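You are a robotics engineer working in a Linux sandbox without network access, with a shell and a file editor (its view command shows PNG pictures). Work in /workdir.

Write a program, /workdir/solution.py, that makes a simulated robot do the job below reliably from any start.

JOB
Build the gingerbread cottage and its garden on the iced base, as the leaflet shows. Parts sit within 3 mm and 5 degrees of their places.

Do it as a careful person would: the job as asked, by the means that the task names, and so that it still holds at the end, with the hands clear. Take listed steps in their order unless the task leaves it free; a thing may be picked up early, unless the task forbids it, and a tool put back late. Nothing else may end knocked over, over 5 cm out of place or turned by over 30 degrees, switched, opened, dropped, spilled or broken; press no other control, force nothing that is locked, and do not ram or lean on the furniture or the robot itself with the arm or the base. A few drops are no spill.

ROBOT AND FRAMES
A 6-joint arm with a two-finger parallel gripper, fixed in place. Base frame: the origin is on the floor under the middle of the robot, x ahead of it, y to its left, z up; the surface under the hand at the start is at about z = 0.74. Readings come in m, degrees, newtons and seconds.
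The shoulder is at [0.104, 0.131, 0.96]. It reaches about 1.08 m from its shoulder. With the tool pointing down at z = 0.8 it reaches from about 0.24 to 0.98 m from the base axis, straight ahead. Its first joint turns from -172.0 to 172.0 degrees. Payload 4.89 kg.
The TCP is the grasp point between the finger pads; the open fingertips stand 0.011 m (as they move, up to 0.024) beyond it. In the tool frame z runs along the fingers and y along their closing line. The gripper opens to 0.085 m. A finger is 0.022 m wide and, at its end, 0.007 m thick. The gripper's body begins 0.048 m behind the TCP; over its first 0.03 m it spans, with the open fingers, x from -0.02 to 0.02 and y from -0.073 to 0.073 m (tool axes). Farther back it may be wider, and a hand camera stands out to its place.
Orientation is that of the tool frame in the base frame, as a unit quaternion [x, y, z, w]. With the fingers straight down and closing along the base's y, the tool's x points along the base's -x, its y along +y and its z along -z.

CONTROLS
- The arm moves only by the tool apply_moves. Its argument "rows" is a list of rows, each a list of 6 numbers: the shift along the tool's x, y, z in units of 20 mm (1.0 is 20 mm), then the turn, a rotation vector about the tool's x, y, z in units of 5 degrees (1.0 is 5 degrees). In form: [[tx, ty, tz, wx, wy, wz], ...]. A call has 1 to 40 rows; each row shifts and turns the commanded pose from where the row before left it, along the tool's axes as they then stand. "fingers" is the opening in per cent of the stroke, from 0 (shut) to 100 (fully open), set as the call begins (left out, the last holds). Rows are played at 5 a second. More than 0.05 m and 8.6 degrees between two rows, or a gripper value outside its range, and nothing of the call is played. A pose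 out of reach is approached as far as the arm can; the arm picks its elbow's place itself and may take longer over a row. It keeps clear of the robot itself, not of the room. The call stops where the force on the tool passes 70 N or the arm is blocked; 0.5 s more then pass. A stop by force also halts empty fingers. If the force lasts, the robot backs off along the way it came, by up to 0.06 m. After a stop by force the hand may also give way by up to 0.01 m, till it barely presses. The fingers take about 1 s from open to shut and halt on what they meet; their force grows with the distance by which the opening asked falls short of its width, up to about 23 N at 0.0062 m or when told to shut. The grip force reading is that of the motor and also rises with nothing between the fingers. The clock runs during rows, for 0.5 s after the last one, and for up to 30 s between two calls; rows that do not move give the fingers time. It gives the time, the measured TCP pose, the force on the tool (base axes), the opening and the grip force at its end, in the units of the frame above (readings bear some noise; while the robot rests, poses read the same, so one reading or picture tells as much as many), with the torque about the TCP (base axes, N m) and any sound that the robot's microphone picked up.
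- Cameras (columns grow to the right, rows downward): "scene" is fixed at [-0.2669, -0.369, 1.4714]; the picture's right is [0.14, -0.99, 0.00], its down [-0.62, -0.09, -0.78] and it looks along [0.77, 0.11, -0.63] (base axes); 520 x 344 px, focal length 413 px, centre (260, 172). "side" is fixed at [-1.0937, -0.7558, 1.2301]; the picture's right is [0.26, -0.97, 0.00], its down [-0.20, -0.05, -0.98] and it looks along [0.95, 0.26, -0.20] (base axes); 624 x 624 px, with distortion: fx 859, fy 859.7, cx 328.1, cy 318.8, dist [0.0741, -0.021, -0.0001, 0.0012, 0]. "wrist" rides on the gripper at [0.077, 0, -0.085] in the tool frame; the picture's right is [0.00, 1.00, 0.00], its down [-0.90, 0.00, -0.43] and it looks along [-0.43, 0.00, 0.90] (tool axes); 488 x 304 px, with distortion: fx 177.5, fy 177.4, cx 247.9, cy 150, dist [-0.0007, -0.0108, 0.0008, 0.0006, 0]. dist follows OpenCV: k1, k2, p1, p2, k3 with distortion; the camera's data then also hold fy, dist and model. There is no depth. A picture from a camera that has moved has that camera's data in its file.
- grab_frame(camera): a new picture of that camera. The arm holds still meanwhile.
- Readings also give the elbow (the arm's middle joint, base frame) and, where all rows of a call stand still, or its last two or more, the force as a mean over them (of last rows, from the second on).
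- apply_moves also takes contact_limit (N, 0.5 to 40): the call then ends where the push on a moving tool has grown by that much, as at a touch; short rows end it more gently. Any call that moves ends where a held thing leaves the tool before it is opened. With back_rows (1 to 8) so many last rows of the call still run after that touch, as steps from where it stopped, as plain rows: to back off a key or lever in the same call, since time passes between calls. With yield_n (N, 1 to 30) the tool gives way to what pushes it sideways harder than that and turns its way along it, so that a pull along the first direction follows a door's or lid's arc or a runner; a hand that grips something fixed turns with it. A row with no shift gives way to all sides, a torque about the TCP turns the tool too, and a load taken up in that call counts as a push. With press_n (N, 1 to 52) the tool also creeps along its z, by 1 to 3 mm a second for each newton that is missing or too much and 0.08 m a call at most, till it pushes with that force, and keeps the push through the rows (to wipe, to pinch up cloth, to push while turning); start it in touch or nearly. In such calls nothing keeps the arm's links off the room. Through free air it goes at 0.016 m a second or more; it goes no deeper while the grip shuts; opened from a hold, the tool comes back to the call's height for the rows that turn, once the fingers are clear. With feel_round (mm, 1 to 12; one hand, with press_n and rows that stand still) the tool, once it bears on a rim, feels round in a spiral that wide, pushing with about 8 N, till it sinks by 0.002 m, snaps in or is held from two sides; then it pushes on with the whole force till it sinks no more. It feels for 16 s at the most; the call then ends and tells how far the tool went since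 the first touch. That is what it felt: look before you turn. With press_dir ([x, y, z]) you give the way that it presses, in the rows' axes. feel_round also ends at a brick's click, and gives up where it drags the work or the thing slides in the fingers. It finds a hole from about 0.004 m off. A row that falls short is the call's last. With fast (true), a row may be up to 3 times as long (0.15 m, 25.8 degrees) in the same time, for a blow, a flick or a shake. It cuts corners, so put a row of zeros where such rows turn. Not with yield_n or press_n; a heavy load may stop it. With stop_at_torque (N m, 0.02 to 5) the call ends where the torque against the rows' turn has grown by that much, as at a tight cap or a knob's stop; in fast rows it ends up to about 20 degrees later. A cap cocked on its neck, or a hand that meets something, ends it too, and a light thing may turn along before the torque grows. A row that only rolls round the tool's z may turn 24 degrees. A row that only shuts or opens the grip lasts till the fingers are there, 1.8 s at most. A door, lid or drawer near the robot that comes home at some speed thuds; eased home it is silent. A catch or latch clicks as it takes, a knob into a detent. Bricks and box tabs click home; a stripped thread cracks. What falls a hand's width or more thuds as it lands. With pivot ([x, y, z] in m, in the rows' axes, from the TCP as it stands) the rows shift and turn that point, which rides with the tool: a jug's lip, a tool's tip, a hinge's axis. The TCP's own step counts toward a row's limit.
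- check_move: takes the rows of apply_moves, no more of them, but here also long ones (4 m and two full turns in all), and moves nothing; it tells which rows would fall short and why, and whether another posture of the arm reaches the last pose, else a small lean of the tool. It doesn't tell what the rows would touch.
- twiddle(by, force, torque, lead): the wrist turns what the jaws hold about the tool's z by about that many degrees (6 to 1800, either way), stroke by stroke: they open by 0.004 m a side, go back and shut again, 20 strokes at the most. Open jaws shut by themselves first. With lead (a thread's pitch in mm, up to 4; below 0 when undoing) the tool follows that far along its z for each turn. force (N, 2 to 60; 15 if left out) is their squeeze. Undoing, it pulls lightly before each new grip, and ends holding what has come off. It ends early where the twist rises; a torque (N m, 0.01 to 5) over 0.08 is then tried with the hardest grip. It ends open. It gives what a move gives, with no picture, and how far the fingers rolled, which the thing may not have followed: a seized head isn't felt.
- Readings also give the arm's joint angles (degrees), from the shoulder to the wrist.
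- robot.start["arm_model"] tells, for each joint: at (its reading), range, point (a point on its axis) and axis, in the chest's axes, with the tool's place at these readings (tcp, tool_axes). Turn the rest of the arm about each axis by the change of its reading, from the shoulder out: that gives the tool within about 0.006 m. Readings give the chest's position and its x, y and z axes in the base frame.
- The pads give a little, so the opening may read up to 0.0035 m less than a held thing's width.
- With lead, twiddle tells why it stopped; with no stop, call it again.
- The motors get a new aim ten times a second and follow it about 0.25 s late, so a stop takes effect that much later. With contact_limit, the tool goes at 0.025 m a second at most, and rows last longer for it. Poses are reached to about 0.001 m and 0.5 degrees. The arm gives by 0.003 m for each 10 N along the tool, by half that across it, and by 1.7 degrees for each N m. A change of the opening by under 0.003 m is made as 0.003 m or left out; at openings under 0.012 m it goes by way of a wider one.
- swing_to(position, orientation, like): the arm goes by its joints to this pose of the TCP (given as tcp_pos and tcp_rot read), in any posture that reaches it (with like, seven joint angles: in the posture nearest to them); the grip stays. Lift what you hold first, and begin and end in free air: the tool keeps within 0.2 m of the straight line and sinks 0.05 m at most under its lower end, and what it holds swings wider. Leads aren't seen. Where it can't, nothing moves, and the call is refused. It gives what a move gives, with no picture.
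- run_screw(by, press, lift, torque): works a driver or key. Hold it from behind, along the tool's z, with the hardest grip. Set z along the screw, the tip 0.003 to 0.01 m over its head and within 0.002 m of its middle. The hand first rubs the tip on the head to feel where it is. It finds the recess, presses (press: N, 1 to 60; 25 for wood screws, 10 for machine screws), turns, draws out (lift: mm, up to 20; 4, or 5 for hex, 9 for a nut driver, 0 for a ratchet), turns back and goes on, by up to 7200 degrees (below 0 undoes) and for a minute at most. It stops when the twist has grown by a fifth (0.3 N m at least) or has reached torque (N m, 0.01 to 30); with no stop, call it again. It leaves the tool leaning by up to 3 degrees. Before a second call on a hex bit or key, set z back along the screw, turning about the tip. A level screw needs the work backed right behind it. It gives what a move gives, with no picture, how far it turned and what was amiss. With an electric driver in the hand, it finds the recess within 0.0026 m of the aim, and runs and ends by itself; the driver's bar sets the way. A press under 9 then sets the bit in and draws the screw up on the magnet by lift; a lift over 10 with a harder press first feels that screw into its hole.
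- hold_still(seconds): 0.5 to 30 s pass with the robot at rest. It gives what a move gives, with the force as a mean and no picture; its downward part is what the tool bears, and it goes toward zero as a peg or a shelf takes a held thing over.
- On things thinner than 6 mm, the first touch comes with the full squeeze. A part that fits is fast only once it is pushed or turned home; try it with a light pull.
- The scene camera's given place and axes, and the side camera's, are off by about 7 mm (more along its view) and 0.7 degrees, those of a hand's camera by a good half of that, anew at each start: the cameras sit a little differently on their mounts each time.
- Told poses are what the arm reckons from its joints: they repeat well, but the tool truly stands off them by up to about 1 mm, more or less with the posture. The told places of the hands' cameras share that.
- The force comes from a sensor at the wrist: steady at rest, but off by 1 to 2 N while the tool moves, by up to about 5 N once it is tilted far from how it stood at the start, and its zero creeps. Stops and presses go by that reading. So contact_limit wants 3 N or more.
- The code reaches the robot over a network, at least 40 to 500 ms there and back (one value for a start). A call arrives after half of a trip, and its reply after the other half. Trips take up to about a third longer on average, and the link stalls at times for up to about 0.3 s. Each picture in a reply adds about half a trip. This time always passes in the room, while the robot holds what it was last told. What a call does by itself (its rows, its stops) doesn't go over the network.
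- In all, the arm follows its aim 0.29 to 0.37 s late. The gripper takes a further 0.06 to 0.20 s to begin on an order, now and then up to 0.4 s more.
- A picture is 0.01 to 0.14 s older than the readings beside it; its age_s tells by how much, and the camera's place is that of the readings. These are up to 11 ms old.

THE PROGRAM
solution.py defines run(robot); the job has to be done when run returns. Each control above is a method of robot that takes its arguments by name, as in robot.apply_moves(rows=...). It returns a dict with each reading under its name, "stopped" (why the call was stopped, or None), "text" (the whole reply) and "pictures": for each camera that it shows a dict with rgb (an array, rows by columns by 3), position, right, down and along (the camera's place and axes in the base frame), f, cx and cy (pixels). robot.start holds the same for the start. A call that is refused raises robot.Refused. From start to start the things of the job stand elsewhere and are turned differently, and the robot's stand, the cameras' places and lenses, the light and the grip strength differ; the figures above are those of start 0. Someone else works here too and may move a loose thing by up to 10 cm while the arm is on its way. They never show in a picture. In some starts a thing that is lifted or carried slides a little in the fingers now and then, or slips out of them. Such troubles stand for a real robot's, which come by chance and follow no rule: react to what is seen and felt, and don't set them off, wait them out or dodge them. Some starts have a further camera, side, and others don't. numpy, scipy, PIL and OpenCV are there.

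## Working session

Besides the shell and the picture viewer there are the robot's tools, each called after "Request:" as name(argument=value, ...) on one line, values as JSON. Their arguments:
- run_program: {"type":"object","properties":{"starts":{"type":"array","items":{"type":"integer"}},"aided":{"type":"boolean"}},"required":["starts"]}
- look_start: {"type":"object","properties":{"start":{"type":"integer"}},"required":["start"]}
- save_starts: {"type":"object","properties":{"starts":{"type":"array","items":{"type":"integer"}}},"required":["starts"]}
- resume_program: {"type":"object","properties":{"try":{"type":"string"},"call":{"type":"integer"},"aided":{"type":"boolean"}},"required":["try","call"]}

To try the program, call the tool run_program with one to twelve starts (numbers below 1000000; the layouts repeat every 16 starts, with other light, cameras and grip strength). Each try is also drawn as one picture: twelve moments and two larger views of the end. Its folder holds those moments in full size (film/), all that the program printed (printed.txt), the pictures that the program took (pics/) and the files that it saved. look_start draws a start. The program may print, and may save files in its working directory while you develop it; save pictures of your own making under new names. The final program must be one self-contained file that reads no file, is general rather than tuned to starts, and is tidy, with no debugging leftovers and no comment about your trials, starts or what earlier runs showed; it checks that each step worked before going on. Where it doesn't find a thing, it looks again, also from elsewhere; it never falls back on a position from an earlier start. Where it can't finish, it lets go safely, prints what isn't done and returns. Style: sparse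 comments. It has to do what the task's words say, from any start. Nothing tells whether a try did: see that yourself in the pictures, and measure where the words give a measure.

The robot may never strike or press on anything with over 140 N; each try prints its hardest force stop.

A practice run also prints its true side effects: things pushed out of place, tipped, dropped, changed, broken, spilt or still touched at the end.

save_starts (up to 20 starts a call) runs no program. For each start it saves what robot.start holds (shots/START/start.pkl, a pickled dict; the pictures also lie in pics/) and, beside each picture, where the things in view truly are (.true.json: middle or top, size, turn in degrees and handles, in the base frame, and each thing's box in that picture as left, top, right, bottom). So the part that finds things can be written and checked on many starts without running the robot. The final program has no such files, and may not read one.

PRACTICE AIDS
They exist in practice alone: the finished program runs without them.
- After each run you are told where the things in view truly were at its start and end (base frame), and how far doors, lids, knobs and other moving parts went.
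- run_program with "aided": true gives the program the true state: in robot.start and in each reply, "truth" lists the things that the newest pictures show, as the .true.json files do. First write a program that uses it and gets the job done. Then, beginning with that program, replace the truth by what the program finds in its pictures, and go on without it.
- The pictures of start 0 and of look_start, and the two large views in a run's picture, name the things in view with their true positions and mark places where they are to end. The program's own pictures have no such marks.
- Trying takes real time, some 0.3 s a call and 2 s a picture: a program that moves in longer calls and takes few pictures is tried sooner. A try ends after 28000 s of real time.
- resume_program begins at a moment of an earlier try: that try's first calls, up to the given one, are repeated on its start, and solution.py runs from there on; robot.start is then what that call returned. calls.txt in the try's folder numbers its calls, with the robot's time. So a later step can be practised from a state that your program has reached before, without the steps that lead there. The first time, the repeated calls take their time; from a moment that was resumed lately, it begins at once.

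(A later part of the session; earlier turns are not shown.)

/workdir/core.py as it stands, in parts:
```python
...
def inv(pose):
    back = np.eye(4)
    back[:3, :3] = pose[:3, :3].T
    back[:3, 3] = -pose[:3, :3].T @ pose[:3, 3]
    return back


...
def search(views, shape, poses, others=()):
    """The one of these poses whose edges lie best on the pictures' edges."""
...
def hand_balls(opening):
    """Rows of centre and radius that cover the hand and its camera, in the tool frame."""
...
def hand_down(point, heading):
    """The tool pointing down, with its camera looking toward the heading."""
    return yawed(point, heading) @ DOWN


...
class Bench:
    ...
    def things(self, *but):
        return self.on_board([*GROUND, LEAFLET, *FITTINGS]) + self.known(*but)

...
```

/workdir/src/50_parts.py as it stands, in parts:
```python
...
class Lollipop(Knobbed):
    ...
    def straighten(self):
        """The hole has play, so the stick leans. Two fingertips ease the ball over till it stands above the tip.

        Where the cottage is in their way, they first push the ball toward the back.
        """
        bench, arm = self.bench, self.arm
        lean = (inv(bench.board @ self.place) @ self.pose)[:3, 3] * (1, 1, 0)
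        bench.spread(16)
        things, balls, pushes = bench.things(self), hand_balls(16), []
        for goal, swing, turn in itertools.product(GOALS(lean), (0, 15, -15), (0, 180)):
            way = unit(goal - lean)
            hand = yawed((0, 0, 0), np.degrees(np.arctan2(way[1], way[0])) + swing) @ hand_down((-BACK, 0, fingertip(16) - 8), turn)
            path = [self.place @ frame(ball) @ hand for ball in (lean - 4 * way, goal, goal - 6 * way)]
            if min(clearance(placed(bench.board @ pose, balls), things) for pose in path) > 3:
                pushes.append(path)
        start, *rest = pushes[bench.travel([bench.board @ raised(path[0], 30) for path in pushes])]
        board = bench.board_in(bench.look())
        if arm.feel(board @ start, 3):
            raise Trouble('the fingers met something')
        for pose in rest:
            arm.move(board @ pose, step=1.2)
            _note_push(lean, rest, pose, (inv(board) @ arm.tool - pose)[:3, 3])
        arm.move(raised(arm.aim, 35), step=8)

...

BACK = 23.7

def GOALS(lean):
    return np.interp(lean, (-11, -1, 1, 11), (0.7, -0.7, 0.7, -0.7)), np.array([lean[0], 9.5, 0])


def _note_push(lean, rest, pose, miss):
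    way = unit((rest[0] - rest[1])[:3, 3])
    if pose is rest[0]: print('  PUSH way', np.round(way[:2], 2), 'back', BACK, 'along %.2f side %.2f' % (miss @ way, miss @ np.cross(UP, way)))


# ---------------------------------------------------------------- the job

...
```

```bash
cd /workdir; cat > tmp/push.py <<'E'
import sys,re
for d in sys.argv[1:]:
    print('==',d); prev=None; p=''; top=False
    for l in open('runs/%s/printed.txt'%d):
        if l.startswith('RES toppling'): top=True
        elif 'PUSH' in l: p=re.sub(r'\s+',' ',l.strip()[9:])
        elif l.startswith('lollipop') or 'Trace' in l: print(l.strip())
        elif l.startswith('RES'):
            e=re.search(r'est ball \[(.*)\]',l).group(1).split(); t=re.search(r'tilt (\d+)',l).group(1)
            e='(%5.1f,%5.1f)'%tuple(map(float,e))
            if prev and not top: print(prev,p,'->',e,t,'OK' if l.strip().endswith('ok') else '')
            prev=e; top=False; p=''
E
python3 tmp/push.py 044_start21 044_start25 044_start24
```

```text
== 044_start21
(-10.4, -0.9) [0. 1.] back 23.7 along -0.82 side 0.09 -> (-10.7,  9.2) 14 
(-10.7,  9.2) [ 0.76 -0.65] back 23 along 0.67 side -0.30 -> (  0.7,-11.7) 11 
(  0.7,-11.7) [-0.02 1. ] back 24.4 along -0.18 side -0.38 -> (-10.7,  1.6) 11 
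(-10.7,  1.6) [0. 1.] back 23.7 along 0.23 side -0.26 -> (-10.5,  9.8) 14 
(-10.5,  9.8) [ 0.73 -0.68] back 23 along -0.31 side 0.01 -> ( 11.8,  6.1) 13 
( 11.8,  6.1) [-0.9 -0.44] back 24.4 along 0.54 side -0.22 -> ( -2.4, -0.2) 1 OK
( 11.3, -0.8) [-1. 0.02] back 23 along -0.63 side 0.21 -> ( -0.2, -0.4) 0 OK
( -0.5,-11.5) [0.01 1. ] back 23.7 along 0.31 side -0.13 -> ( -0.4,  0.5) 0 OK
( 11.2,  8.4) [-0.81 -0.59] back 24.4 along 0.29 side 0.38 -> ( -2.1,  0.3) 2 OK
(-10.7, -0.6) [0. 1.] back 23 along 0.67 side -0.71 -> (-11.0, 10.8) 15 
(-11.0, 10.8) [ 0.71 -0.7 ] back 24.4 along -0.35 side -0.11 -> (-11.1,  8.4) 13 
(-11.1,  8.4) [ 0.8 -0.6] back 23.7 along 0.31 side -0.02 -> ( -7.2,-11.5) 13 
( -7.2,-11.5) [0.52 0.86] back 23 along -1.07 side -0.61 -> ( -0.5,  0.7) 1 OK
(-11.3, -6.4) [0. 1.] back 23.7 along 0.03 side -0.17 -> (-10.9, 10.7) 15 
(-10.9, 10.7) [ 0.72 -0.7 ] back 23 along 0.82 side 0.03 -> (  0.5, -0.3) 0 OK
(  7.1, 11.2) [-0.52 -0.86] back 23.7 along 0.24 side -0.53 -> (-11.0,  9.4) 14 
(-11.0,  9.4) [ 0.76 -0.64] back 23 along 0.25 side -0.01 -> (  0.6, -0.5) 0 OK
(  0.6,-11.4) [-0.02 1. ] back 23.7 along -0.28 side -0.44 -> (-10.9, -0.3) 11 
(-10.9, -0.3) [0. 1.] back 23 along -0.16 side -0.39 -> (-10.6, 10.0) 14 
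(-10.6, 10.0) [ 0.73 -0.68] back 24.4 along -0.65 side 0.22 -> (-11.1,  9.5) 14 
(-11.1,  9.5) [ 0.76 -0.65] back 23.7 along -0.34 side -0.02 -> (-11.1, 10.7) 15 
(-11.1, 10.7) [ 0.72 -0.69] back 23 along -0.44 side 0.26 -> ( -0.5, -2.2) 2 OK
( -6.2, 10.9) [ 0.47 -0.88] back 23.7 along -1.01 side 0.06 -> ( -9.6, 11.3) 14 
( -9.6, 11.3) [ 0.64 -0.77] back 23 along 0.69 side -0.15 -> (  1.1,  1.8) 2 OK
(-11.1,  8.6) [ 0.8 -0.6] back 23.7 along -0.77 side 0.35 -> (-10.8,  8.7) 14 
(-10.8,  8.7) [ 0.78 -0.62] back 23 along -0.66 side -0.07 -> ( -1.0, -0.8) 1 OK
== 044_start25
(  5.8,  9.0) [-0.52 -0.85] back 23 along 0.05 side 0.00 -> ( -9.3,  0.7) 9 
( -9.3,  0.7) [0. 1.] back 24.4 along 0.82 side 0.63 -> ( -9.6,  8.0) 12 
( -9.6,  8.0) [ 0.78 -0.63] back 23.7 along 0.40 side 0.41 -> (  1.0, -1.2) 0 OK
( -9.8,  8.2) [ 0.77 -0.64] back 24.4 along -0.69 side 0.51 -> ( -9.7,  9.5) 14 
( -9.7,  9.5) [ 0.71 -0.7 ] back 23.7 along -0.67 side -0.19 -> ( -1.1, -2.0) 2 OK
( -9.9, -4.4) [0. 1.] back 24.4 along 0.14 side 0.28 -> (-10.8,  6.6) 13 
(-10.8,  6.6) [0. 1.] back 23.7 along 0.24 side -0.41 -> (-10.6,  7.8) 13 
(-10.6,  7.8) [ 0.81 -0.58] back 23 along -0.45 side -0.02 -> (  0.8, -1.3) 0 OK
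( 11.5, -1.3) [-1. 0.05] back 23.7 along 1.13 side 0.46 -> ( -6.3,-12.3) 12 
( -6.3,-12.3) [0.44 0.9 ] back 23 along 0.61 side 0.66 -> (-10.7,  1.7) 11 
(-10.7,  1.7) [0. 1.] back 24.4 along 0.63 side -0.08 -> (-11.0,  7.4) 13 
(-11.0,  7.4) [ 0.84 -0.54] back 23.7 along -0.11 side -0.97 -> ( -0.3, -2.8) 2 OK
( 11.4, -7.3) [-0.85 0.52] back 24.4 along -0.49 side -0.23 -> ( -3.2,-11.9) 11 
( -3.2,-11.9) [0.22 0.98] back 23.7 along -1.04 side 0.23 -> ( -4.1,-12.4) 12 
( -4.1,-12.4) [0.28 0.96] back 23 along 0.41 side -0.38 -> ( -5.3,-12.3) 12 
( -5.3,-12.3) [0.37 0.93] back 24.4 along -0.90 side 0.43 -> ( -5.9,-12.3) 12 
( -5.9,-12.3) [0.42 0.91] back 23.7 along -0.51 side 0.65 -> ( -6.6,-12.2) 13 
( -6.6,-12.2) [0.46 0.89] back 23 along 0.72 side -0.21 -> (  0.6, -0.2) 0 OK
(  0.8,-12.3) [-0.02 1. ] back 23.7 along 0.21 side 0.30 -> ( -0.3,-12.3) 11 
( -0.3,-12.3) [0.01 1. ] back 23 along -0.57 side -0.49 -> ( -2.6,-12.4) 12 
( -2.6,-12.4) [0.16 0.99] back 24.4 along 1.01 side 0.07 -> ( -0.2, -1.1) 1 OK
(-10.6, -6.8) [0. 1.] back 23 along 0.45 side -0.10 -> (-10.5,  8.8) 14 
(-10.5,  8.8) [ 0.77 -0.64] back 24.4 along -0.00 side 0.32 -> ( -0.1,  0.4) 2 OK
(  1.8, 10.8) [-0.11 -0.99] back 23 along -1.05 side -0.46 -> (  4.0,  0.9) 4 
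(  4.0,  0.9) [-1. -0.08] back 24.4 along 0.33 side 0.45 -> (-10.6, -3.6) 11 
(-10.6, -3.6) [0.96 0.28] back 23.7 along -0.12 side -0.02 -> (-10.8, -4.3) 11 
(-10.8, -4.3) [0.94 0.33] back 23 along -0.40 side 0.50 -> ( 11.6, 10.6) 15 
( 11.6, 10.6) [-0.74 -0.68] back 24.4 along -0.57 side 0.42 -> ( 12.0,  8.6) 14 
== 044_start24
( 10.0,  4.8) [-0.92 -0.4 ] back 23.7 along -0.29 side -0.49 -> ( -7.3,  9.4) 12 
( -7.3,  9.4) [ 0.6 -0.8] back 23 along 0.17 side 0.27 -> (  0.9, -0.9) 0 OK
( -9.1, -0.7) [0. 1.] back 23.7 along 0.18 side -0.57 -> (-10.0,  9.3) 14 
(-10.0,  9.3) [ 0.73 -0.68] back 23 along 1.19 side -0.24 -> (  0.8, -0.8) 0 OK
(  4.2, 10.3) [-0.34 -0.94] back 23.7 along -0.39 side 0.51 -> (  0.4, -1.0) 0 OK
(-10.1, -1.4) [0. 1.] back 24.4 along -0.82 side 0.22 -> (-10.6,  8.2) 14 
(-10.6,  8.2) [ 0.8 -0.6] back 23.7 along -0.84 side 0.82 -> (-10.6, 10.7) 15 
(-10.6, 10.7) [ 0.7 -0.71] back 23 along 0.17 side 0.70 -> (  1.0, -0.8) 0 OK
( 11.4,  6.8) [-0.87 -0.49] back 23.7 along -0.50 side 0.76 -> ( -1.3, -1.6) 1 OK
(  2.4,-12.0) [-0.15 0.99] back 24.4 along -0.01 side 0.04 -> ( -0.1,  0.1) 0 OK
( 11.7,  7.5) [-0.85 -0.53] back 23 along 0.16 side 0.32 -> ( -0.3,-12.1) 11 
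( -0.3,-12.1) [0.01 1. ] back 24.4 along 0.35 side -0.51 -> (  1.4,  0.7) 2 OK
( 11.6, -7.5) [-0.85 0.53] back 23 along 1.02 side -0.65 -> ( -2.3,  1.3) 2 OK
(  6.2, 10.7) [-0.48 -0.88] back 23.7 along -0.95 side 0.27 -> (  7.1, 11.2) 13 
(  7.1, 11.2) [-0.52 -0.86] back 23 along -0.72 side -0.32 -> ( -0.1, -1.0) 0 OK
(  8.1,-11.9) [-0.55 0.83] back 23.7 along 0.21 side 0.13 -> (-10.3,-10.5) 14 
(-10.3,-10.5) [0.7 0.71] back 23 along 0.58 side 0.13 -> (  4.0, 11.0) 11 
(  4.0, 11.0) [-0.3 -0.95] back 24.4 along 0.92 side 0.27 -> (  0.5, -1.0) 0 OK
(-10.6, -3.5) [0.96 0.27] back 23 along 0.52 side 0.23 -> ( 11.3,-11.8) 15 
( 11.3,-11.8) [-0.69 0.72] back 24.4 along 0.58 side -0.71 -> ( -0.1, 10.8) 11 
( -0.1, 10.8) [ 0. -1.] back 23.7 along -0.53 side 0.16 -> (  0.2, -1.3) 0 OK
( 11.6,  2.6) [-0.99 -0.17] back 24.4 along 0.28 side -0.34 -> ( -7.4, 10.5) 13 
( -7.4, 10.5) [ 0.56 -0.83] back 23.7 along 0.64 side 0.44 -> ( 11.7, -1.0) 11 
( 11.7, -1.0) [-1. 0.02] back 23 along 0.40 side 0.06 -> ( -1.8,  0.0) 2 OK
```

```bash
cd /workdir; sed -n 200,390p src/20_vision.py; for s in 17 26; do echo == $s; grep -n -B8 -A3 "no longer there" runs/041_start$s/printed.txt | cut -c1-190; done
```

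```text
def spot_base(view, height, centre, reach, grain):
    """Matches the base's pattern in the picture as seen from above. Gives a score and the board's pose."""
    grid = np.stack(np.meshgrid(span(reach, grain), span(reach, grain)), -1) + centre
    colours, seen = view.colours(np.dstack([grid, np.full(grid.shape[:2], height + ICING)]))
    if seen.sum() < 100:
        return -1.0, None
    white = np.log(colours.min(2) + 20)
    white[~seen] = np.median(white[seen])
    pattern = np.full((341, 341), -0.5, np.float32)
    cv2.rectangle(pattern, (170 - 105, 170 - 75), (170 + 105, 170 + 75), 0.0, 40)
    cv2.rectangle(pattern, (170 - 105, 170 - 75), (170 + 105, 170 + 75), 0.0, -1)
    cv2.fillPoly(pattern, [np.round(cut + 170).astype(np.int32) for cut in CUTS], -1.2)
    pattern = cv2.GaussianBlur(pattern, (0, 0), grain / 2)
    used = np.zeros_like(pattern)
    used[170 - 110:170 + 111, 170 - 140:170 + 141] = 1
    steps = span(180, grain)
    local = np.stack(np.meshgrid(steps, steps), -1)
    best = (-1.0, None)
    for yaw in range(0, 360, 3):
        pixels = local @ yawed((0, 0, 0), yaw)[:2, :2] + 170
        scores = cv2.matchTemplate(white, View.sample(pattern, pixels), cv2.TM_CCOEFF_NORMED,
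                                   mask=View.sample(used, pixels, cv2.INTER_NEAREST))
        scores[~(abs(scores) <= 1)] = -1
        row, column = np.unravel_index(scores.argmax(), scores.shape)
        if scores[row, column] > best[0]:
            place = grid[row + len(steps) // 2, column + len(steps) // 2]
            best = (float(scores[row, column]), yawed((*place, height), yaw))
    return best


def is_red(rgb):
    red, green, blue = np.moveaxis(rgb + 4, -1, 0)
    return (red > 1.9 * green) & (blue > 0.72 * green) & (red > 60)


def is_orange(rgb):
    red, green, blue = np.moveaxis(rgb + 4, -1, 0)
    return (blue < 0.3 * red) & (green > 0.36 * red) & (green < 0.8 * red) & (red > 0.55 * np.percentile(red, 70))


def is_brown(rgb):
    red, green, blue = np.moveaxis(rgb + 4, -1, 0)
    return (green > 0.36 * red) & (green < 0.7 * red) & (blue < 0.8 * green) & (blue < 0.5 * red)


def is_green(rgb):
    red, green, blue = np.moveaxis(rgb + 4, -1, 0)
    return (green > 1.25 * red) & (green > 1.4 * blue)


def patch(view, test, known):
    """A picture that is 1 where the colour shows, -1 where it doesn't, and 0 on the fingers and known parts."""
    covered = 1 - view.free
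    for shape, pose in known:
        rims = shape.edges(carry(inv(pose), view.eye))
        if len(rims):
            pixels = np.round(view.project(carry(pose, rims[:, :3]))).astype(np.int32)
            cv2.fillConvexPoly(covered, cv2.convexHull(pixels), 1)
    covered = cv2.dilate(covered, DISC)
    mask = cv2.morphologyEx(cv2.medianBlur(test(view.rgb).astype(np.uint8), 3), cv2.MORPH_CLOSE, DISC) * (1 - covered)
    cv2.drawContours(mask, cv2.findContours(mask, cv2.RETR_EXTERNAL, cv2.CHAIN_APPROX_NONE)[0], -1, 1, -1)
    return (2 * mask.astype(np.float32) - 1) * (1 - covered)


def climb(rate, poses, sizes, counts):
    """A narrowing random search from the best of these poses. Gives those that are left, the best first."""
    scores = rate(poses)
    for size, count in zip(np.geomspace(*sizes, 20), np.geomspace(*counts, 20).astype(int)):
        poses = poses[np.argsort(-scores)[:count], None]
        trials = np.concatenate([poses, poses @ jitter(60, 0.5 * size, size)], 1)
        rates = rate(trials)
        poses, scores = trials[np.arange(count), rates.argmax(1)], rates.max(1)
    return poses[np.argsort(-scores)]


def best_covers(views, patches, shape, point):
    """Poses near the point in which a biscuit covers the most of its colour and has the same outline."""
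    face = shape.face(np.sqrt(np.prod((shape.high - shape.low)[::2])) / 10) - shape.middle
    rims = shape.rims[shape.rims[:, 1] == shape.half]
    rims = rims[::len(rims) // 50] - (*shape.middle, 0, 0, 0)
    soft = [cv2.GaussianBlur(mask, (0, 0), 2) for mask in patches]
    apart = [sum(cv2.distanceTransform(np.uint8(mask == side), cv2.DIST_L2, 5) for side in (-1, 1)) for mask in patches]

    def cover(poses):
        points = face @ poses[..., :3, :3].swapaxes(-1, -2) + poses[..., None, :3, 3]
        return sum((abs((unit(view.eye - poses[..., :3, 3]) * poses[..., :3, 1]).sum(-1)) + 0.2)
                   * view.sample(mask, view.project(points)).mean(-1) for view, mask in zip(views, soft))

    def outline(poses):
        score = 4 * cover(poses)
        for view, distances in zip(views, apart):
            sight = (view.eye - poses[..., None, :3, 3]) @ poses[..., :3, :3] - rims[:, :3]
            points = np.broadcast_to(rims[:, :3], sight.shape).copy()
            points[..., 1] *= np.sign(sight[..., 1] * (sight[..., 2] * rims[:, 3] - sight[..., 0] * rims[:, 5]))
            pixels = view.project(points @ poses[..., :3, :3].swapaxes(-1, -2) + poses[..., None, :3, 3])
            score = score - np.minimum(view.sample(distances, pixels), 5).mean(-1)
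        return score

    rests = np.array([yawed(point, yaw) @ frame(turn=(lean, 0, 0)) for yaw in range(0, 360, 10) for lean in (0, 45, 90)])
    poses = climb(cover, np.vstack([rests @ jitter(len(rests), 10, 10) for _ in range(30)]), (10, 3), (80, 20))
    poses = np.vstack([poses, poses @ frame(turn=(0, 180, 0))])
    return climb(outline, poses, (5, 0.5), (40, 4))[:3] @ frame(-shape.middle)


def striped(views, poses, lanes=(-4.5, 0, 4.5)):
    """The share of the candy stick's length that shows its red stripes on white in each pose."""
    along = (np.arange(64) - 31.5) * STRIPE_PITCH / 8
    wave = np.exp(2j * np.pi * np.arange(8) / 8) / 8
    middle, axis = poses[..., None, :3, 3], poses[..., None, :3, 1]
    score = 0
    for view, lane in itertools.product(views, lanes):
        colours, seen = view.colours(middle + along[:, None] * axis + lane * unit(np.cross(axis, middle - view.eye)))
        red, blue = (np.log((colours[..., k] + 20) / (colours[..., 1] + 20)).reshape(*poses.shape[:-2], 8, 8) for k in (0, 2))
        white = (blue > -0.22) & (red > 0) & seen.reshape(red.shape)
        beats = red @ wave * white.all(-1) * (red.min(-1) < 0.12)
        in_step = (beats * np.exp(-1j * np.angle(beats.sum(-1, keepdims=True)))).real
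        score = score + np.tanh(in_step / 0.02).mean(-1)
    return score / len(views) / len(lanes)


def stripiest(views, points):
    """The pose near these points that looks most like the candy stick, and how much so."""
    poses = np.tile(np.eye(4), (len(points), 1, 1))
    poses[:, :3, 3] = points
    poses[:, :3, :3] = Rotation.from_euler('xz', RANDOM.normal(0, (15, 360), (len(points), 2)), degrees=True).as_matrix()
    rough = climb(lambda poses: striped(views, poses, [0]), poses, (8, 1), (100, 2))[0]
    best = climb(lambda poses: striped(views, poses), around(rough, x=(4, 2), y=(30, 2), z=(6, 2)), (2, 0.3), (20, 1))
    return levelled(best[0]), striped(views, best)[0]


def whitest(views, poses):
    """The one of these poses of the lollipop whose stick is most white beside its surroundings."""
    along = np.arange(-62, -18, 2.0)[:, None]
    score = np.zeros(len(poses))
    for view in views:
        middle = poses[:, None, :3, 3] + along * poses[:, None, :3, 2]
        aside = 5.5 * unit(np.cross(poses[:, None, :3, 2], middle - view.eye))
        (on, seen), (left, _), (right, _) = (view.colours(middle + k * aside) for k in (0, -1, 1))
        lead = np.log((on.min(2) + 20) / (np.maximum(left.min(2), right.min(2)) + 20))
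        score += (np.clip(lead, -0.1, 0.2) * seen).sum(1)
    return poses[score.argmax()]


def blobs(view, test, height, radius):
    """Pixels of round patches of a colour that may be this large, at this height or somewhat above it."""
    mask = cv2.morphologyEx(test(view.rgb).astype(np.uint8), cv2.MORPH_CLOSE, np.ones((3, 3), np.uint8))
    found = []
    for contour in cv2.findContours(mask, cv2.RETR_EXTERNAL, cv2.CHAIN_APPROX_NONE)[0]:
        pixel, sides, _ = cv2.minAreaRect(contour)
        across = 2 * radius * view.focal[0] / carry(inv(view.pose), view.at_height(pixel, height))[2]
        if 0.45 * across < min(sides) + 1 < 2.2 * across and max(sides) < 3 * across:
            found.append(pixel)
    return found


def middles(mask):
    """Pixels in the middle of the larger pieces of a patch."""
    _, _, stats, centres = cv2.connectedComponentsWithStats(cv2.erode(np.uint8(mask > 0), np.ones((2, 2), np.uint8)))
    return list(centres[1:][stats[1:, cv2.CC_STAT_AREA] > 50])


def crossings(views, marks, tolerance):
    """Points where lines of sight nearly meet, through a marked pixel in each view."""
    found = []
    for pixels in itertools.product(*marks):
        across = [np.eye(3) - np.outer(ray, ray) for ray in (view.ray(pixel) for view, pixel in zip(views, pixels))]
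        point = np.linalg.lstsq(sum(across), sum(matrix @ view.eye for matrix, view in zip(across, views)), rcond=None)[0]
        if all(np.linalg.norm(matrix @ (point - view.eye)) < tolerance for matrix, view in zip(across, views)):
            found.append(point)
    return found


def calibrate(views, boards, start):
    """The camera's mount and the board's pose that explain all views; boards holds each view's own fit."""
    matches = [view.match(BASE_TOP, board, (), 2) for view, board in zip(views, boards)]

    def unpack(values):
        return frame(values[:3], values[3:6]), start @ yawed(values[6:9], values[9])

    def misses(values):
        mount, board = unpack(values)
        return np.concatenate([((view.project(carry(board, points), view.told @ mount) - found) * normals).sum(1)
                               * weight for view, (points, found, normals, weight) in zip(views, matches)])

    rough = least_squares(misses, np.zeros(10), loss='soft_l1', f_scale=0.5)
    fine = least_squares(misses, rough.x, loss='cauchy', f_scale=0.3)
    return (*unpack(fine.x), float(np.median(abs(fine.fun))))
== 17
108-== confirm door gable t=402 cpu 20 call 214
109-  fit#42 GABLE v[69] 0.85 by [-0.0, 0.3, -0.5] [-0.1, -0.1, 0.4] at [-30.5, -33.7, 17.7] [-0.0, 0.0, 0.3]
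110-== confirm left roof t=404 cpu 20 call 216
111-== confirm left roof t=404 cpu 20 call 216
112-  fit#43 ROOF v[70, 71] 0.71 by [-1.0, -0.8, -0.3] [0.1, 2.7, 0.8] at [244.3, -138.5, -0.9] [-2.6, -10.6, -72.2]
113-== fetch left roof t=413 cpu 23 call 220
114-  grip Grip w 18 [0.0, 0.0, 32.0] [-180.0, 0.0, 0.0] tilt 10
115-  fit#44 ROOF v[72] 0.41 by [-0.1, -0.4, 0.0] [0.0, 0.0, 0.4] at [243.8, -138.5, -0.9] [-2.6, -10.6, -71.7]
116:left roof: it is no longer there
117-  feel left 0.00 [-0.  -0.3  0.3]  [-1.   0.4  0. ] w 38.8 g 0.1
118-  feel left 0.00 [-0.5  0.1 -0.2]  [-0.3  0.1  0.1] w 38.8 g 0.1
119-== hunt left roof t=425 cpu 23 call 225
== 26
110-== confirm right roof t=366 cpu 26 call 177
111-  fit#38 ROOF v[47] 0.55 by [0.2, 0.2, 0.0] [0.0, -0.0, 0.1] at [-2.4, 7.2, 108.4] [0.1, 45.0, 0.1]
112-  fit#39 ROOF v[47, 48] 0.74 by [0.5, 0.3, 0.1] [0.0, -0.0, -0.0] at [-1.4, 7.3, 107.5] [0.0, 45.0, -0.0]
113-== confirm right roof t=375 cpu 27 call 181
114-  fit#40 ROOF v[49, 50] 0.51 by [0.2, -0.6, -0.2] [0.6, -0.0, 0.6] at [5.7, 7.3, 99.5] [-6.2, 1.0, 179.5]
115-== fetch right roof t=384 cpu 29 call 185
116-  grip Grip w 18 [0.0, 0.0, 32.0] [0.0, 180.0, 0.0] tilt 4
117-  fit#41 ROOF v[51] 0.19 by [0.0, 0.2, 0.0] [0.0, -0.0, -0.3] at [5.7, 7.1, 99.5] [-6.2, 1.0, 179.2]
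118:right roof: it is no longer there
119-  feel left 0.00 [0.1 0.3 0.5]  [ 0.3 -0.2 -0.4] w 39.6 g 0.0
120-  feel left 0.00 [-0.1 -0.1  0.9]  [-0.1  0.1 -0.1] w 39.6 g 0.1
121-== confirm left roof t=396 cpu 30 call 190
122-  fit#42 ROOF v[52] 0.67 by [0.3, -0.1, 0.0] [-0.0, -0.0, -0.1] at [-59.1, 6.1, 107.0] [-68.8, -0.1, 166.2]
123-== hunt right roof t=401 cpu 30 call 192
124-  fit#43 ROOF v[55, 56] 0.57 by [0.1, -0.2, 0.1] [-0.0, 0.0, -0.7] at [-2.3, 7.4, 108.3] [-68.8, 0.0, -166.3]
125-  fit#44 ROOF v[55, 56] 0.82 by [0.0, -0.1, 1.6] [1.0, -2.6, 0.6] at [-1.3, 7.2, 109.4] [65.4, 0.5, 167.6]
126-== fetch right roof t=415 cpu 34 call 201
127-  grip Grip w 18 [0.0, 0.0, 32.0] [0.0, 180.0, 0.0] tilt 43
128-  fit#45 ROOF v[57] 0.73 by [0.1, -0.2, -0.3] [-0.0, -0.1, 0.3] at [-1.6, 7.4, 109.2] [-65.4, -0.3, -167.5]
129:right roof: it is no longer there
130-  feel left 0.00 [ 0.4 -0.  -0.5]  [ 0.  -1.1 -0.1] w 39.6 g 0.0
131-  feel left 0.00 [-0.8 -0.   0.4]  [-0.6 -1.3  0.2] w 39.6 g 0.1
132-== confirm left roof t=430 cpu 34 call 206
```

```bash
cd /workdir; python3 - <<'E'
p='src/50_parts.py'; s=open(p).read()
a=s.index("BACK = 23.7"); b=s.index("# ---------------------------------------------------------------- the job")
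s=s[:a]+s[b:]
s=s.replace("""        things, balls, pushes = bench.things(self), hand_balls(16), []
        for goal, swing, turn in itertools.product(GOALS(lean), (0, 15, -15), (0, 180)):
""","""        things, balls, pushes = bench.things(self), hand_balls(16), []
        goals = np.interp(lean, (-11, -1, 1, 11), (0.7, -0.7, 0.7, -0.7)), np.array([lean[0], 9.5, 0])
        for goal, swing, turn in itertools.product(goals, (0, 15, -15), (0, 180)):
""")
s=s.replace("hand_down((-BACK, 0,","hand_down((-23, 0,")
s=s.replace("            _note_push(lean, rest, pose, (inv(board) @ arm.tool - pose)[:3, 3])\n","")
open(p,'w').write(s)
E
cat tmp/ev.py; python3 tmp/ev.py 041; for d in runs/041_start*; do echo $d $(grep -A1 "== confirm.*roof" $d/printed.txt | grep -E "ROOF v.* at \[-?[0-9.]+, -?[0-9.]+, 1[01][0-9]" | sed 's/.*v\[[^]]*\] \([0-9.]*\) .* at \(\[[^]]*\]\).*/\1\2/' | tr '\n' ' '); done
```

```text
import sys,glob,pickle,numpy as np
sys.path.insert(0,'/workdir')
c=np.sqrt(.5); R=np.array([[-c,-c],[c,-c]])
NOM={'wall':[(-72,5,41),(12,5,41)],'window':[(-30,45,77)],'door':[(-30,-35,77)],'roof':[(-67.3,5,117.05),(7.3,5,117.05)],'stick':[(-30,5,142.5)],'notched':[(78,-35,49)],'pointed':[(78,-35,60)],'lollipop':[(82,52,48.3)]}
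def snap(v,o): return o+35.355*round((v-o)/35.355)
def ev(things):
    base=[t for t in things if 'iced' in t['name']][0]['centre']
    b=np.array([snap(base[0]*1000,526.8),snap(base[1]*1000,-314.6)])
    out={}
    for t in things:
        for k,ps in NOM.items():
            if k in t['name']:
                p=np.array(t['centre'])*1000; p=np.r_[R@(p[:2]-b),p[2]-750]
                i=int(np.argmin([np.linalg.norm(p-q) for q in ps])); out[k[:4]+('LR'[i] if len(ps)>1 else '')]=(p-ps[i],t.get('tilt',0),t['yaw'])
    return out
if __name__=='__main__':
    allo={}
    for d in sorted(sum([glob.glob('/workdir/runs/%s*'%a) for a in sys.argv[1:]],[])):
        L=pickle.load(open(d+'/log.pkl','rb')); last={}
        for ts in L['truth'][-8:]:
            if ts and any('iced' in t['name'] for t in ts): last.update(ev(ts))
        print(d.split('/')[-1],' '.join('%s %.1f%s'%(k,np.linalg.norm(v[0]),'/%d'%v[1] if k=='loll' else '') for k,v in sorted(last.items())))
        for k,v in last.items():
            if np.linalg.norm(v[0])<5: allo.setdefault(k,[]).append(v[0])
    for k,v in sorted(allo.items()): print(k,np.round(np.mean(v,0),1),np.round(np.std(v,0),1))
041_start12 door 1.5 loll 0.3/1 notc 0.7 poin 0.7 roofL 1.5 roofR 1.1 stic 1.7 wallL 1.1 wallR 0.4 wind 0.9
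041_start17 door 1.4 loll 0.8/0 notc 0.6 poin 0.6 roofL 2.8 roofR 1.6 stic 1.3 wallL 1.5 wallR 0.9 wind 1.9
041_start21 door 0.8 loll 0.7/0 notc 1.1 poin 1.1 roofL 1.8 roofR 10.8 stic 1.6 wallL 1.3 wallR 1.9 wind 1.8
041_start22 door 1.8 loll 1.2/0 notc 0.3 poin 0.3 roofL 2.0 roofR 2.0 stic 0.8 wallL 1.1 wallR 0.7 wind 1.1
041_start23 door 0.3 loll 0.8/0 notc 0.6 poin 0.6 roofL 1.3 roofR 1.0 stic 1.1 wallL 0.2 wallR 0.6 wind 1.5
041_start24 door 1.1 loll 0.6/1 notc 0.5 poin 0.5 roofL 1.5 roofR 1.2 stic 1.4 wallL 1.3 wallR 0.6 wind 1.5
041_start25 door 1.2 loll 49.0/106 notc 0.4 poin 0.8 roofL 1.1 roofR 10.4 stic 78.3 wallL 2.1 wallR 1.6 wind 1.5
041_start26 door 1.2 loll 2.2/2 notc 1.4 poin 0.5 roofL 1.6 roofR 1.5 stic 1.7 wallL 1.0 wallR 0.8 wind 1.5
041_start27 door 1.1 loll 1.7/3 notc 0.4 poin 1.4 roofL 0.7 roofR 0.6 stic 1.4 wallL 0.8 wallR 1.0 wind 0.6
041_start28 door 1.6 loll 0.3/0 notc 0.3 poin 0.3 roofL 2.5 roofR 2.5 stic 1.3 wallL 1.2 wallR 1.1 wind 1.4
door [-0.3  0.4  0. ] [0.7 0.9 0. ]
loll [-0.4  0.  -0.3] [0.7 0.7 0. ]
notc [-0.1  0.   0. ] [0.4 0.6 0. ]
poin [-0.1 -0.1  0. ] [0.5 0.6 0. ]
roofL [-0.6  0.9 -0. ] [0.9 1.1 0. ]
roofR [-0.2  0.8 -0. ] [0.8 1.1 0. ]
stic [-0.9 -0.2 -0.5] [0.6 0.7 0. ]
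wallL [0.  0.3 0. ] [0.9 0.8 0. ]
wallR [-0.2  0.3  0. ] [0.8 0.6 0. ]
wind [-0.5  0.8  0. ] [0.8 0.7 0. ]
runs/041_start12 0.63[-58.6, 4.1, 107.5] 0.74[-1.6, 3.6, 107.6] 0.74[-59.2, 4.2, 106.9] 0.84[-2.2, 3.4, 108.1]
runs/041_start17 0.71[-58.1, 6.6, 108.0] 0.78[-2.1, 6.1, 108.2] 0.71[-59.8, 7.3, 106.2] 0.86[-2.1, 5.9, 108.0]
runs/041_start21 0.75[-58.1, 5.2, 107.9] 0.55[-2.0, 5.5, 108.0] 0.70[-59.0, 5.0, 107.0] 0.61[-2.7, 7.2, 108.7] 0.74[-59.8, 4.2, 106.2] 0.59[-2.9, 6.9, 108.9] 0.81[-59.8, 4.1, 106.3] 0.65[-2.9, 6.7, 109.0]
runs/041_start22 0.70[-58.0, 5.9, 108.1] 0.79[-1.6, 6.0, 107.7] 0.77[-57.9, 6.3, 108.1] 0.84[-1.4, 6.4, 107.4]
runs/041_start23 0.77[-57.1, 3.9, 108.9] 0.76[-2.2, 4.6, 108.3] 0.77[-58.9, 4.2, 107.2] 0.94[-2.2, 4.7, 108.1]
runs/041_start24 0.73[-58.0, 5.8, 108.1] 0.55[-2.3, 5.9, 108.3] 0.68[-59.2, 6.5, 106.8] 0.87[-2.2, 6.0, 108.1]
runs/041_start25 0.71[-57.6, 3.2, 108.4] 0.75[-2.7, 4.2, 108.7] 0.63[-57.5, 4.2, 108.5] 0.61[-2.8, 8.1, 108.8] 0.36[18.3, 9.7, 107.0] 0.53[-3.8, 6.7, 109.8] 0.46[-3.9, 7.0, 109.9] 0.60[-59.0, 4.6, 107.0] 0.44[-1.1, 4.7, 107.2] 0.82[-8.9, 4.4, 114.9] 0.47[-1.0, 4.4, 107.0] 0.81[-8.7, 4.2, 114.7] 0.83[-57.7, 4.3, 108.2] 0.94[-57.6, 4.6, 108.3] 0.46[-1.3, 4.1, 107.3] 0.82[-8.7, 4.1, 114.7] 0.98[-8.5, 4.2, 114.5] 0.81[-8.8, 4.1, 114.8] 0.95[-57.2, 4.6, 108.8] 0.99[-8.4, 2.5, 114.4] 0.82[-8.6, 2.8, 114.6] 0.98[-8.5, 2.8, 114.5] 0.82[-8.7, 2.8, 114.7] 0.47[-1.0, 4.6, 107.0] 0.82[-8.6, 4.7, 114.6] 0.96[-56.9, 5.1, 109.1] 0.43[-1.1, 4.2, 107.2] 0.74[-8.7, 4.1, 114.7] 0.94[-57.1, 5.7, 108.8] 0.44[-0.8, 4.5, 106.8] 0.80[-9.2, 4.7, 115.2] 0.93[-57.9, 5.8, 108.1] 0.47[-1.1, 4.0, 107.1] 0.81[-8.6, 4.1, 114.6] 0.97[-8.6, 2.3, 114.6] 0.78[-8.6, 2.4, 114.6] 0.46[-0.7, 4.9, 106.7] 0.82[-9.4, 4.7, 115.4] 0.94[-58.0, 5.9, 108.0] 0.91[-57.8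, 5.6, 108.1] 0.46[-1.0, 4.4, 107.1] 0.79[-8.6, 4.4, 114.7] 0.97[-8.6, 3.1, 114.6] 0.80[-8.5, 3.2, 114.5] 0.94[-57.0, 5.5, 109.0] 0.47[-1.0, 3.6, 107.0] 0.80[-9.0, 3.7, 115.0] 0.96[-8.5, 2.1, 114.5] 0.81[-8.6, 2.2, 114.6] 0.97[-8.5, 3.7, 114.5] 0.39[12.7, 3.5, 116.2] 0.91[-57.7, 6.1, 108.3]
runs/041_start26 0.83[-57.7, 6.0, 108.3] 0.55[-2.4, 7.2, 108.4] 0.67[-59.1, 6.1, 107.0] 0.68[-59.0, 5.9, 107.0] 0.80[-2.3, 6.7, 108.4] 0.75[-59.1, 6.6, 106.9] 0.85[-2.2, 6.8, 108.0]
runs/041_start27 0.76[-58.3, 5.1, 107.8] 0.80[-1.7, 5.1, 107.8] 0.74[-59.3, 5.2, 106.7] 0.85[-2.1, 5.2, 108.0]
runs/041_start28 0.65[-57.7, 6.6, 108.3] 0.80[-2.0, 6.8, 108.1] 0.69[-58.5, 7.4, 107.6] 0.76[-1.6, 6.9, 107.6] 0.74[-58.9, 7.2, 107.2] 0.81[-1.9, 7.0, 107.8]
```

```bash
cd /workdir; for s in 12 17 22 23 25 26 27 28; do echo == $s; grep -A9 -E "== put (left|right) roof" runs/041_start$s/printed.txt | grep -E "^==|  T v|BASE_TOP|feel|ROOF" | cut -c1-150 | head -16; done
```

```text
== 12
== put left roof t=317 cpu 21 call 152
  T v47 true-est [-10.5  -0.4   8.3] tilt 45
  fit#33 BASE_TOP v[47] 0.96 by [-0.1, -0.1, 0.1] [0.0, 0.0, -0.0] at [-0.1, -0.1, 0.1] [0.0, 0.0, -0.0]
  feel left 4.51 [-0.8 -0.3 -4.5] stop [ 0.3  1.  -1.9] w 18.1 g 17.0
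  feel left 1.09 [ 1.1 -0.7 -1.2] stop [-0.9  0.1 -1.4] w 18.1 g 16.9
== confirm left roof t=344 cpu 22 call 161
  fit#34 ROOF v[48] 0.63 by [0.6, -0.1, 0.0] [-0.0, -0.0, 0.1] at [-58.6, 4.1, 107.5] [68.8, -0.0, -166.2]
== confirm right roof t=350 cpu 22 call 163
== confirm right roof t=350 cpu 22 call 163
  fit#35 ROOF v[49, 50] 0.81 by [0.0, -0.1, 0.1] [0.0, 0.1, -1.0] at [240.2, 10.0, 0.1] [0.1, 0.1, -89.9]
== put right roof t=375 cpu 26 call 174
  T v52 true-est [11.1 -0.4  9.1] tilt 45
  fit#37 BASE_TOP v[52] 0.00 by [0.0, 0.0, 0.0] [0.0, 0.0, 0.0] at [0.0, 0.0, 0.0] [0.0, 0.0, 0.0]
  feel left 4.42 [ 0.9  0.3 -4.4] stop [ 1.   0.2 -0.2] w 18.4 g 15.7
  feel left 1.46 [ 1.5 -0.  -0.2] stop [1.1 0.1 0.7] w 18.4 g 16.1
== confirm right roof t=398 cpu 26 call 183
== 17
== put left roof t=454 cpu 28 call 241
  T v78 true-est [-8.3 -0.1 10.1] tilt 45
  fit#47 BASE_TOP v[78] 0.93 by [0.6, -0.0, 0.2] [0.0, 0.0, -0.0] at [0.6, -0.0, 0.2] [0.0, 0.0, -0.0]
  feel left 5.19 [-0.7 -0.9 -5.2] stop [-4.9 -0.1 -2.1] w 18.1 g 17.4
  feel left 0.00 [-1.1 -0.9 -0.3]  [-4.6 -0.5 -1.9] w 18.1 g 17.7
== confirm left roof t=479 cpu 28 call 250
  fit#48 ROOF v[79] 0.71 by [0.9, 0.4, 0.0] [-0.0, -0.0, -0.1] at [-58.1, 6.6, 108.0] [-68.8, -0.1, 166.3]
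== put right roof t=509 cpu 32 call 263
  T v83 true-est [ 8.2  0.6 10.3] tilt 45
  fit#51 BASE_TOP v[83] 0.00 by [0.0, 0.0, 0.0] [0.0, 0.0, 0.0] at [0.0, 0.0, 0.0] [0.0, 0.0, 0.0]
  feel left 5.18 [ 0.6  0.1 -5.2] stop [3.7 0.  3.4] w 18.1 g 18.6
  feel left 0.00 [-0.   0.4 -0. ]  [4.3 1.2 5. ] w 18.1 g 18.6
== confirm right roof t=530 cpu 33 call 272
  fit#52 ROOF v[84] 0.78 by [0.6, 0.1, 0.1] [0.0, -0.1, 0.1] at [-2.1, 6.1, 108.2] [0.1, 44.9, 0.1]
== confirm candy stick t=537 cpu 33 call 274
== fetch candy stick t=541 cpu 33 call 276
== 22
== put left roof t=334 cpu 22 call 169
  T v56 true-est [-8.9  0.2 11.3] tilt 45
  fit#36 BASE_TOP v[56] 0.95 by [-0.3, 0.2, -0.1] [0.0, 0.0, -0.0] at [-0.3, 0.2, -0.1] [0.0, 0.0, -0.0]
  feel left 4.08 [ 0.  -0.6 -4.1] stop [ 2.5 -1.2 -3.3] w 18.5 g 12.5
  feel left 0.00 [-0.  -0.2 -0.4]  [ 2.  -1.1 -3. ] w 18.5 g 12.0
== confirm left roof t=359 cpu 23 call 178
  fit#37 ROOF v[57] 0.70 by [0.7, 0.1, 0.1] [-0.0, -0.0, -0.1] at [-58.0, 5.9, 108.1] [-68.8, -0.1, 166.3]
== confirm right roof t=365 cpu 23 call 180
== confirm right roof t=365 cpu 23 call 180
  fit#38 ROOF v[58, 59] 0.86 by [-0.3, 0.2, 0.2] [-0.0, 0.0, -0.2] at [413.1, -65.0, 0.2] [0.0, 0.1, -178.6]
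== put right roof t=392 cpu 27 call 191
  T v61 true-est [ 8.4  0.3 10.4] tilt 45
  fit#40 BASE_TOP v[61] 0.00 by [0.0, 0.0, 0.0] [0.0, 0.0, 0.0] at [0.0, 0.0, 0.0] [0.0, 0.0, 0.0]
  feel left 4.96 [ 0.8  0.5 -4.9] stop [-0.3  0.2  1.5] w 18.5 g 12.2
  feel left 0.00 [-0.2  0.5 -0. ]  [-0.3  0.6  1.6] w 18.5 g 12.3
== confirm right roof t=413 cpu 27 call 200
== 23
== put left roof t=278 cpu 21 call 148
  T v41 true-est [-9.8 -0.2  9.3] tilt 45
  fit#33 BASE_TOP v[41] 0.98 by [0.1, 0.6, 0.2] [0.0, 0.0, 0.0] at [0.1, 0.6, 0.2] [0.0, 0.0, 0.0]
  feel left 4.41 [ 0.9  0.3 -4.4] stop [ 0.5 -1.3  2.6] w 18.4 g 11.3
  feel left 0.00 [ 0.2  0.2 -0.2]  [-0.4 -1.6  2.6] w 18.4 g 11.0
== confirm left roof t=302 cpu 22 call 157
  fit#34 ROOF v[42] 0.77 by [0.5, 0.1, -0.0] [0.0, 0.0, 0.3] at [-57.1, 3.9, 108.9] [68.8, -0.2, -166.0]
== confirm right roof t=308 cpu 22 call 159
== confirm right roof t=308 cpu 22 call 159
  fit#35 ROOF v[43, 44] 0.84 by [0.1, 0.2, 0.1] [-0.0, 0.1, -0.1] at [239.9, 10.2, 0.1] [0.1, 0.1, -90.1]
== put right roof t=330 cpu 25 call 170
  T v46 true-est [9.2 0.7 9.7] tilt 45
  fit#37 BASE_TOP v[46] 0.00 by [0.0, 0.0, 0.0] [0.0, 0.0, 0.0] at [0.0, 0.0, 0.0] [0.0, 0.0, 0.0]
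  feel left 4.03 [ 0.6  0.2 -4. ] stop [ 0.6  0.9 -2.5] w 18.4 g 11.5
  feel left 0.00 [ 0.9  0.2 -0. ]  [ 1.4  1.4 -0.9] w 18.4 g 11.3
== confirm right roof t=350 cpu 25 call 179
== 25
== put left roof t=279 cpu 22 call 138
  T v41 true-est [-9.4 -0.2  9.2] tilt 45
  fit#33 BASE_TOP v[41] 0.93 by [-0.0, -1.1, 0.1] [0.0, 0.0, -0.0] at [-0.0, -1.1, 0.1] [0.0, 0.0, -0.0]
  feel left 3.62 [ 0.1  0.3 -3.6] stop [ 0.2  0.4 -0.3] w 18.4 g 10.2
  feel left 1.02 [ 1.   0.2 -1.2] stop [-0.5 -0.3 -0.4] w 18.4 g 10.3
== confirm left roof t=304 cpu 23 call 147
  fit#34 ROOF v[42] 0.71 by [0.2, -0.2, 0.0] [-0.0, -0.0, 0.2] at [-57.6, 3.2, 108.4] [68.8, -0.0, -166.2]
== confirm right roof t=310 cpu 23 call 149
== confirm right roof t=310 cpu 23 call 149
  fit#35 ROOF v[43, 44] 0.91 by [0.3, -0.1, 0.1] [-0.0, 0.1, 0.7] at [240.0, 9.4, 0.1] [0.0, 0.1, -90.0]
== put right roof t=333 cpu 26 call 160
  T v46 true-est [10.6  0.   8.5] tilt 45
  fit#37 BASE_TOP v[46] 0.00 by [0.0, 0.0, 0.0] [0.0, 0.0, 0.0] at [0.0, 0.0, 0.0] [0.0, 0.0, 0.0]
  feel left 5.39 [ 0.4  0.1 -5.4] stop [-0.2  0.  -1. ] w 18.4 g 9.9
  feel left 0.86 [ 0.9  0.2 -0.3] stop [0.5 0.  0.2] w 18.4 g 9.9
== confirm right roof t=354 cpu 27 call 169
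== 26
== put left roof t=290 cpu 22 call 146
  T v41 true-est [-8.2  0.1 10.7] tilt 45
  fit#33 BASE_TOP v[41] 0.96 by [0.3, 0.1, 0.1] [0.0, 0.0, -0.0] at [0.3, 0.1, 0.1] [0.0, 0.0, -0.0]
  feel left 4.21 [-0.2  0.2 -4.2] stop [ 1.3 -1.6  0.8] w 18.4 g 8.3
  feel left 0.00 [-0.3  0.5  0.1]  [ 1.6 -2.1  0.8] w 18.4 g 7.3
== confirm left roof t=315 cpu 22 call 155
  fit#34 ROOF v[42] 0.83 by [0.4, 0.0, 0.0] [0.0, -0.0, -0.1] at [-57.7, 6.0, 108.3] [-68.8, -0.0, 166.2]
== confirm right roof t=322 cpu 22 call 157
== confirm right roof t=322 cpu 22 call 157
  fit#35 ROOF v[43, 44] 0.87 by [-0.7, -0.1, 0.1] [0.0, 0.1, 0.1] at [239.8, 9.9, 0.1] [0.1, 0.1, -89.9]
== put right roof t=344 cpu 26 call 168
  T v46 true-est [6.6 0.3 9.3] tilt 45
  fit#37 BASE_TOP v[46] 0.00 by [0.0, 0.0, 0.0] [0.0, 0.0, 0.0] at [0.0, 0.0, 0.0] [0.0, 0.0, 0.0]
  feel left 6.69 [ 0.6  0.2 -6.7] stop [-0.1 -1.2 -0.1] w 18.4 g 7.0
  feel left 0.00 [ 0.2  0.5 -0.1]  [ 0.4 -1.3 -0.3] w 18.4 g 8.4
== confirm right roof t=366 cpu 26 call 177
== 27
== put left roof t=291 cpu 22 call 148
  T v42 true-est [-10.7  -0.    8.2] tilt 45
  fit#35 BASE_TOP v[42] 0.96 by [0.2, -0.3, 0.2] [0.0, 0.0, -0.0] at [0.2, -0.3, 0.2] [0.0, 0.0, -0.0]
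  feel left 3.53 [ 1.  -0.1 -3.5] stop [ 2.3 -0.4  0.7] w 17.8 g 18.2
  feel left 1.46 [ 1.4 -0.8 -0.4] stop [ 2.  -1.   0.1] w 17.8 g 17.4
== confirm left roof t=316 cpu 23 call 157
  fit#36 ROOF v[43] 0.76 by [0.1, -0.1, 0.1] [-0.1, -0.0, -0.1] at [-58.3, 5.1, 107.8] [-68.8, -0.2, 166.2]
== confirm right roof t=322 cpu 23 call 159
== confirm right roof t=322 cpu 23 call 159
  fit#37 ROOF v[44, 45] 0.86 by [-0.3, 0.1, 0.1] [-0.0, 0.1, 0.4] at [239.7, 9.8, 0.1] [0.1, 0.1, -90.1]
== put right roof t=344 cpu 26 call 170
  T v47 true-est [5.2 0.2 3.2] tilt 39
  fit#39 BASE_TOP v[47] 0.00 by [0.0, 0.0, 0.0] [0.0, 0.0, 0.0] at [0.0, 0.0, 0.0] [0.0, 0.0, 0.0]
  feel left 11.02 [  0.5   0.9 -11. ] stop [-2.2 -1.2  0.2] w 17.5 g 13.6
  feel left 0.93 [ 0.9  0.4 -1. ] stop [-1.3 -0.9  0.9] w 17.5 g 13.6
== confirm right roof t=364 cpu 27 call 179
== 28
== put left roof t=816 cpu 50 call 343
  T v83 true-est [-8.1 -0.2  9.3] tilt 45
  fit#93 BASE_TOP v[83] 0.90 by [0.4, 0.5, 0.3] [0.0, 0.0, 0.0] at [0.4, 0.5, 0.3] [0.0, 0.0, 0.0]
  feel left 4.89 [ 0.4 -0.5 -4.9] stop [-1.4  1.8 -1.1] w 18.5 g 12.8
  feel left 0.00 [ 0.1 -0.3 -0.9]  [-1.   1.5 -2.2] w 18.5 g 12.5
== confirm left roof t=842 cpu 51 call 352
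  fit#94 ROOF v[84] 0.65 by [0.4, 0.4, 0.0] [-0.0, -0.0, -0.1] at [-57.7, 6.6, 108.3] [-68.8, -0.1, 166.2]
== confirm right roof t=848 cpu 51 call 354
== confirm right roof t=848 cpu 51 call 354
  fit#95 ROOF v[85, 86] 0.84 by [0.1, 0.5, 0.1] [-0.0, 0.1, -0.4] at [239.9, 8.7, 0.1] [0.0, 0.1, -89.7]
== put right roof t=872 cpu 54 call 365
  T v88 true-est [ 9.2  0.4 10.3] tilt 45
  fit#97 BASE_TOP v[88] 0.00 by [0.0, 0.0, 0.0] [0.0, 0.0, 0.0] at [0.0, 0.0, 0.0] [0.0, 0.0, 0.0]
  feel left 3.86 [ 0.   0.5 -3.9] stop [-0.1  1.1  0.4] w 18.5 g 13.2
  feel left -0.10 [-0.1  0.9 -0.3] stop [0.3 1.  1.5] w 18.5 g 13.0
== confirm right roof t=894 cpu 55 call 374
```

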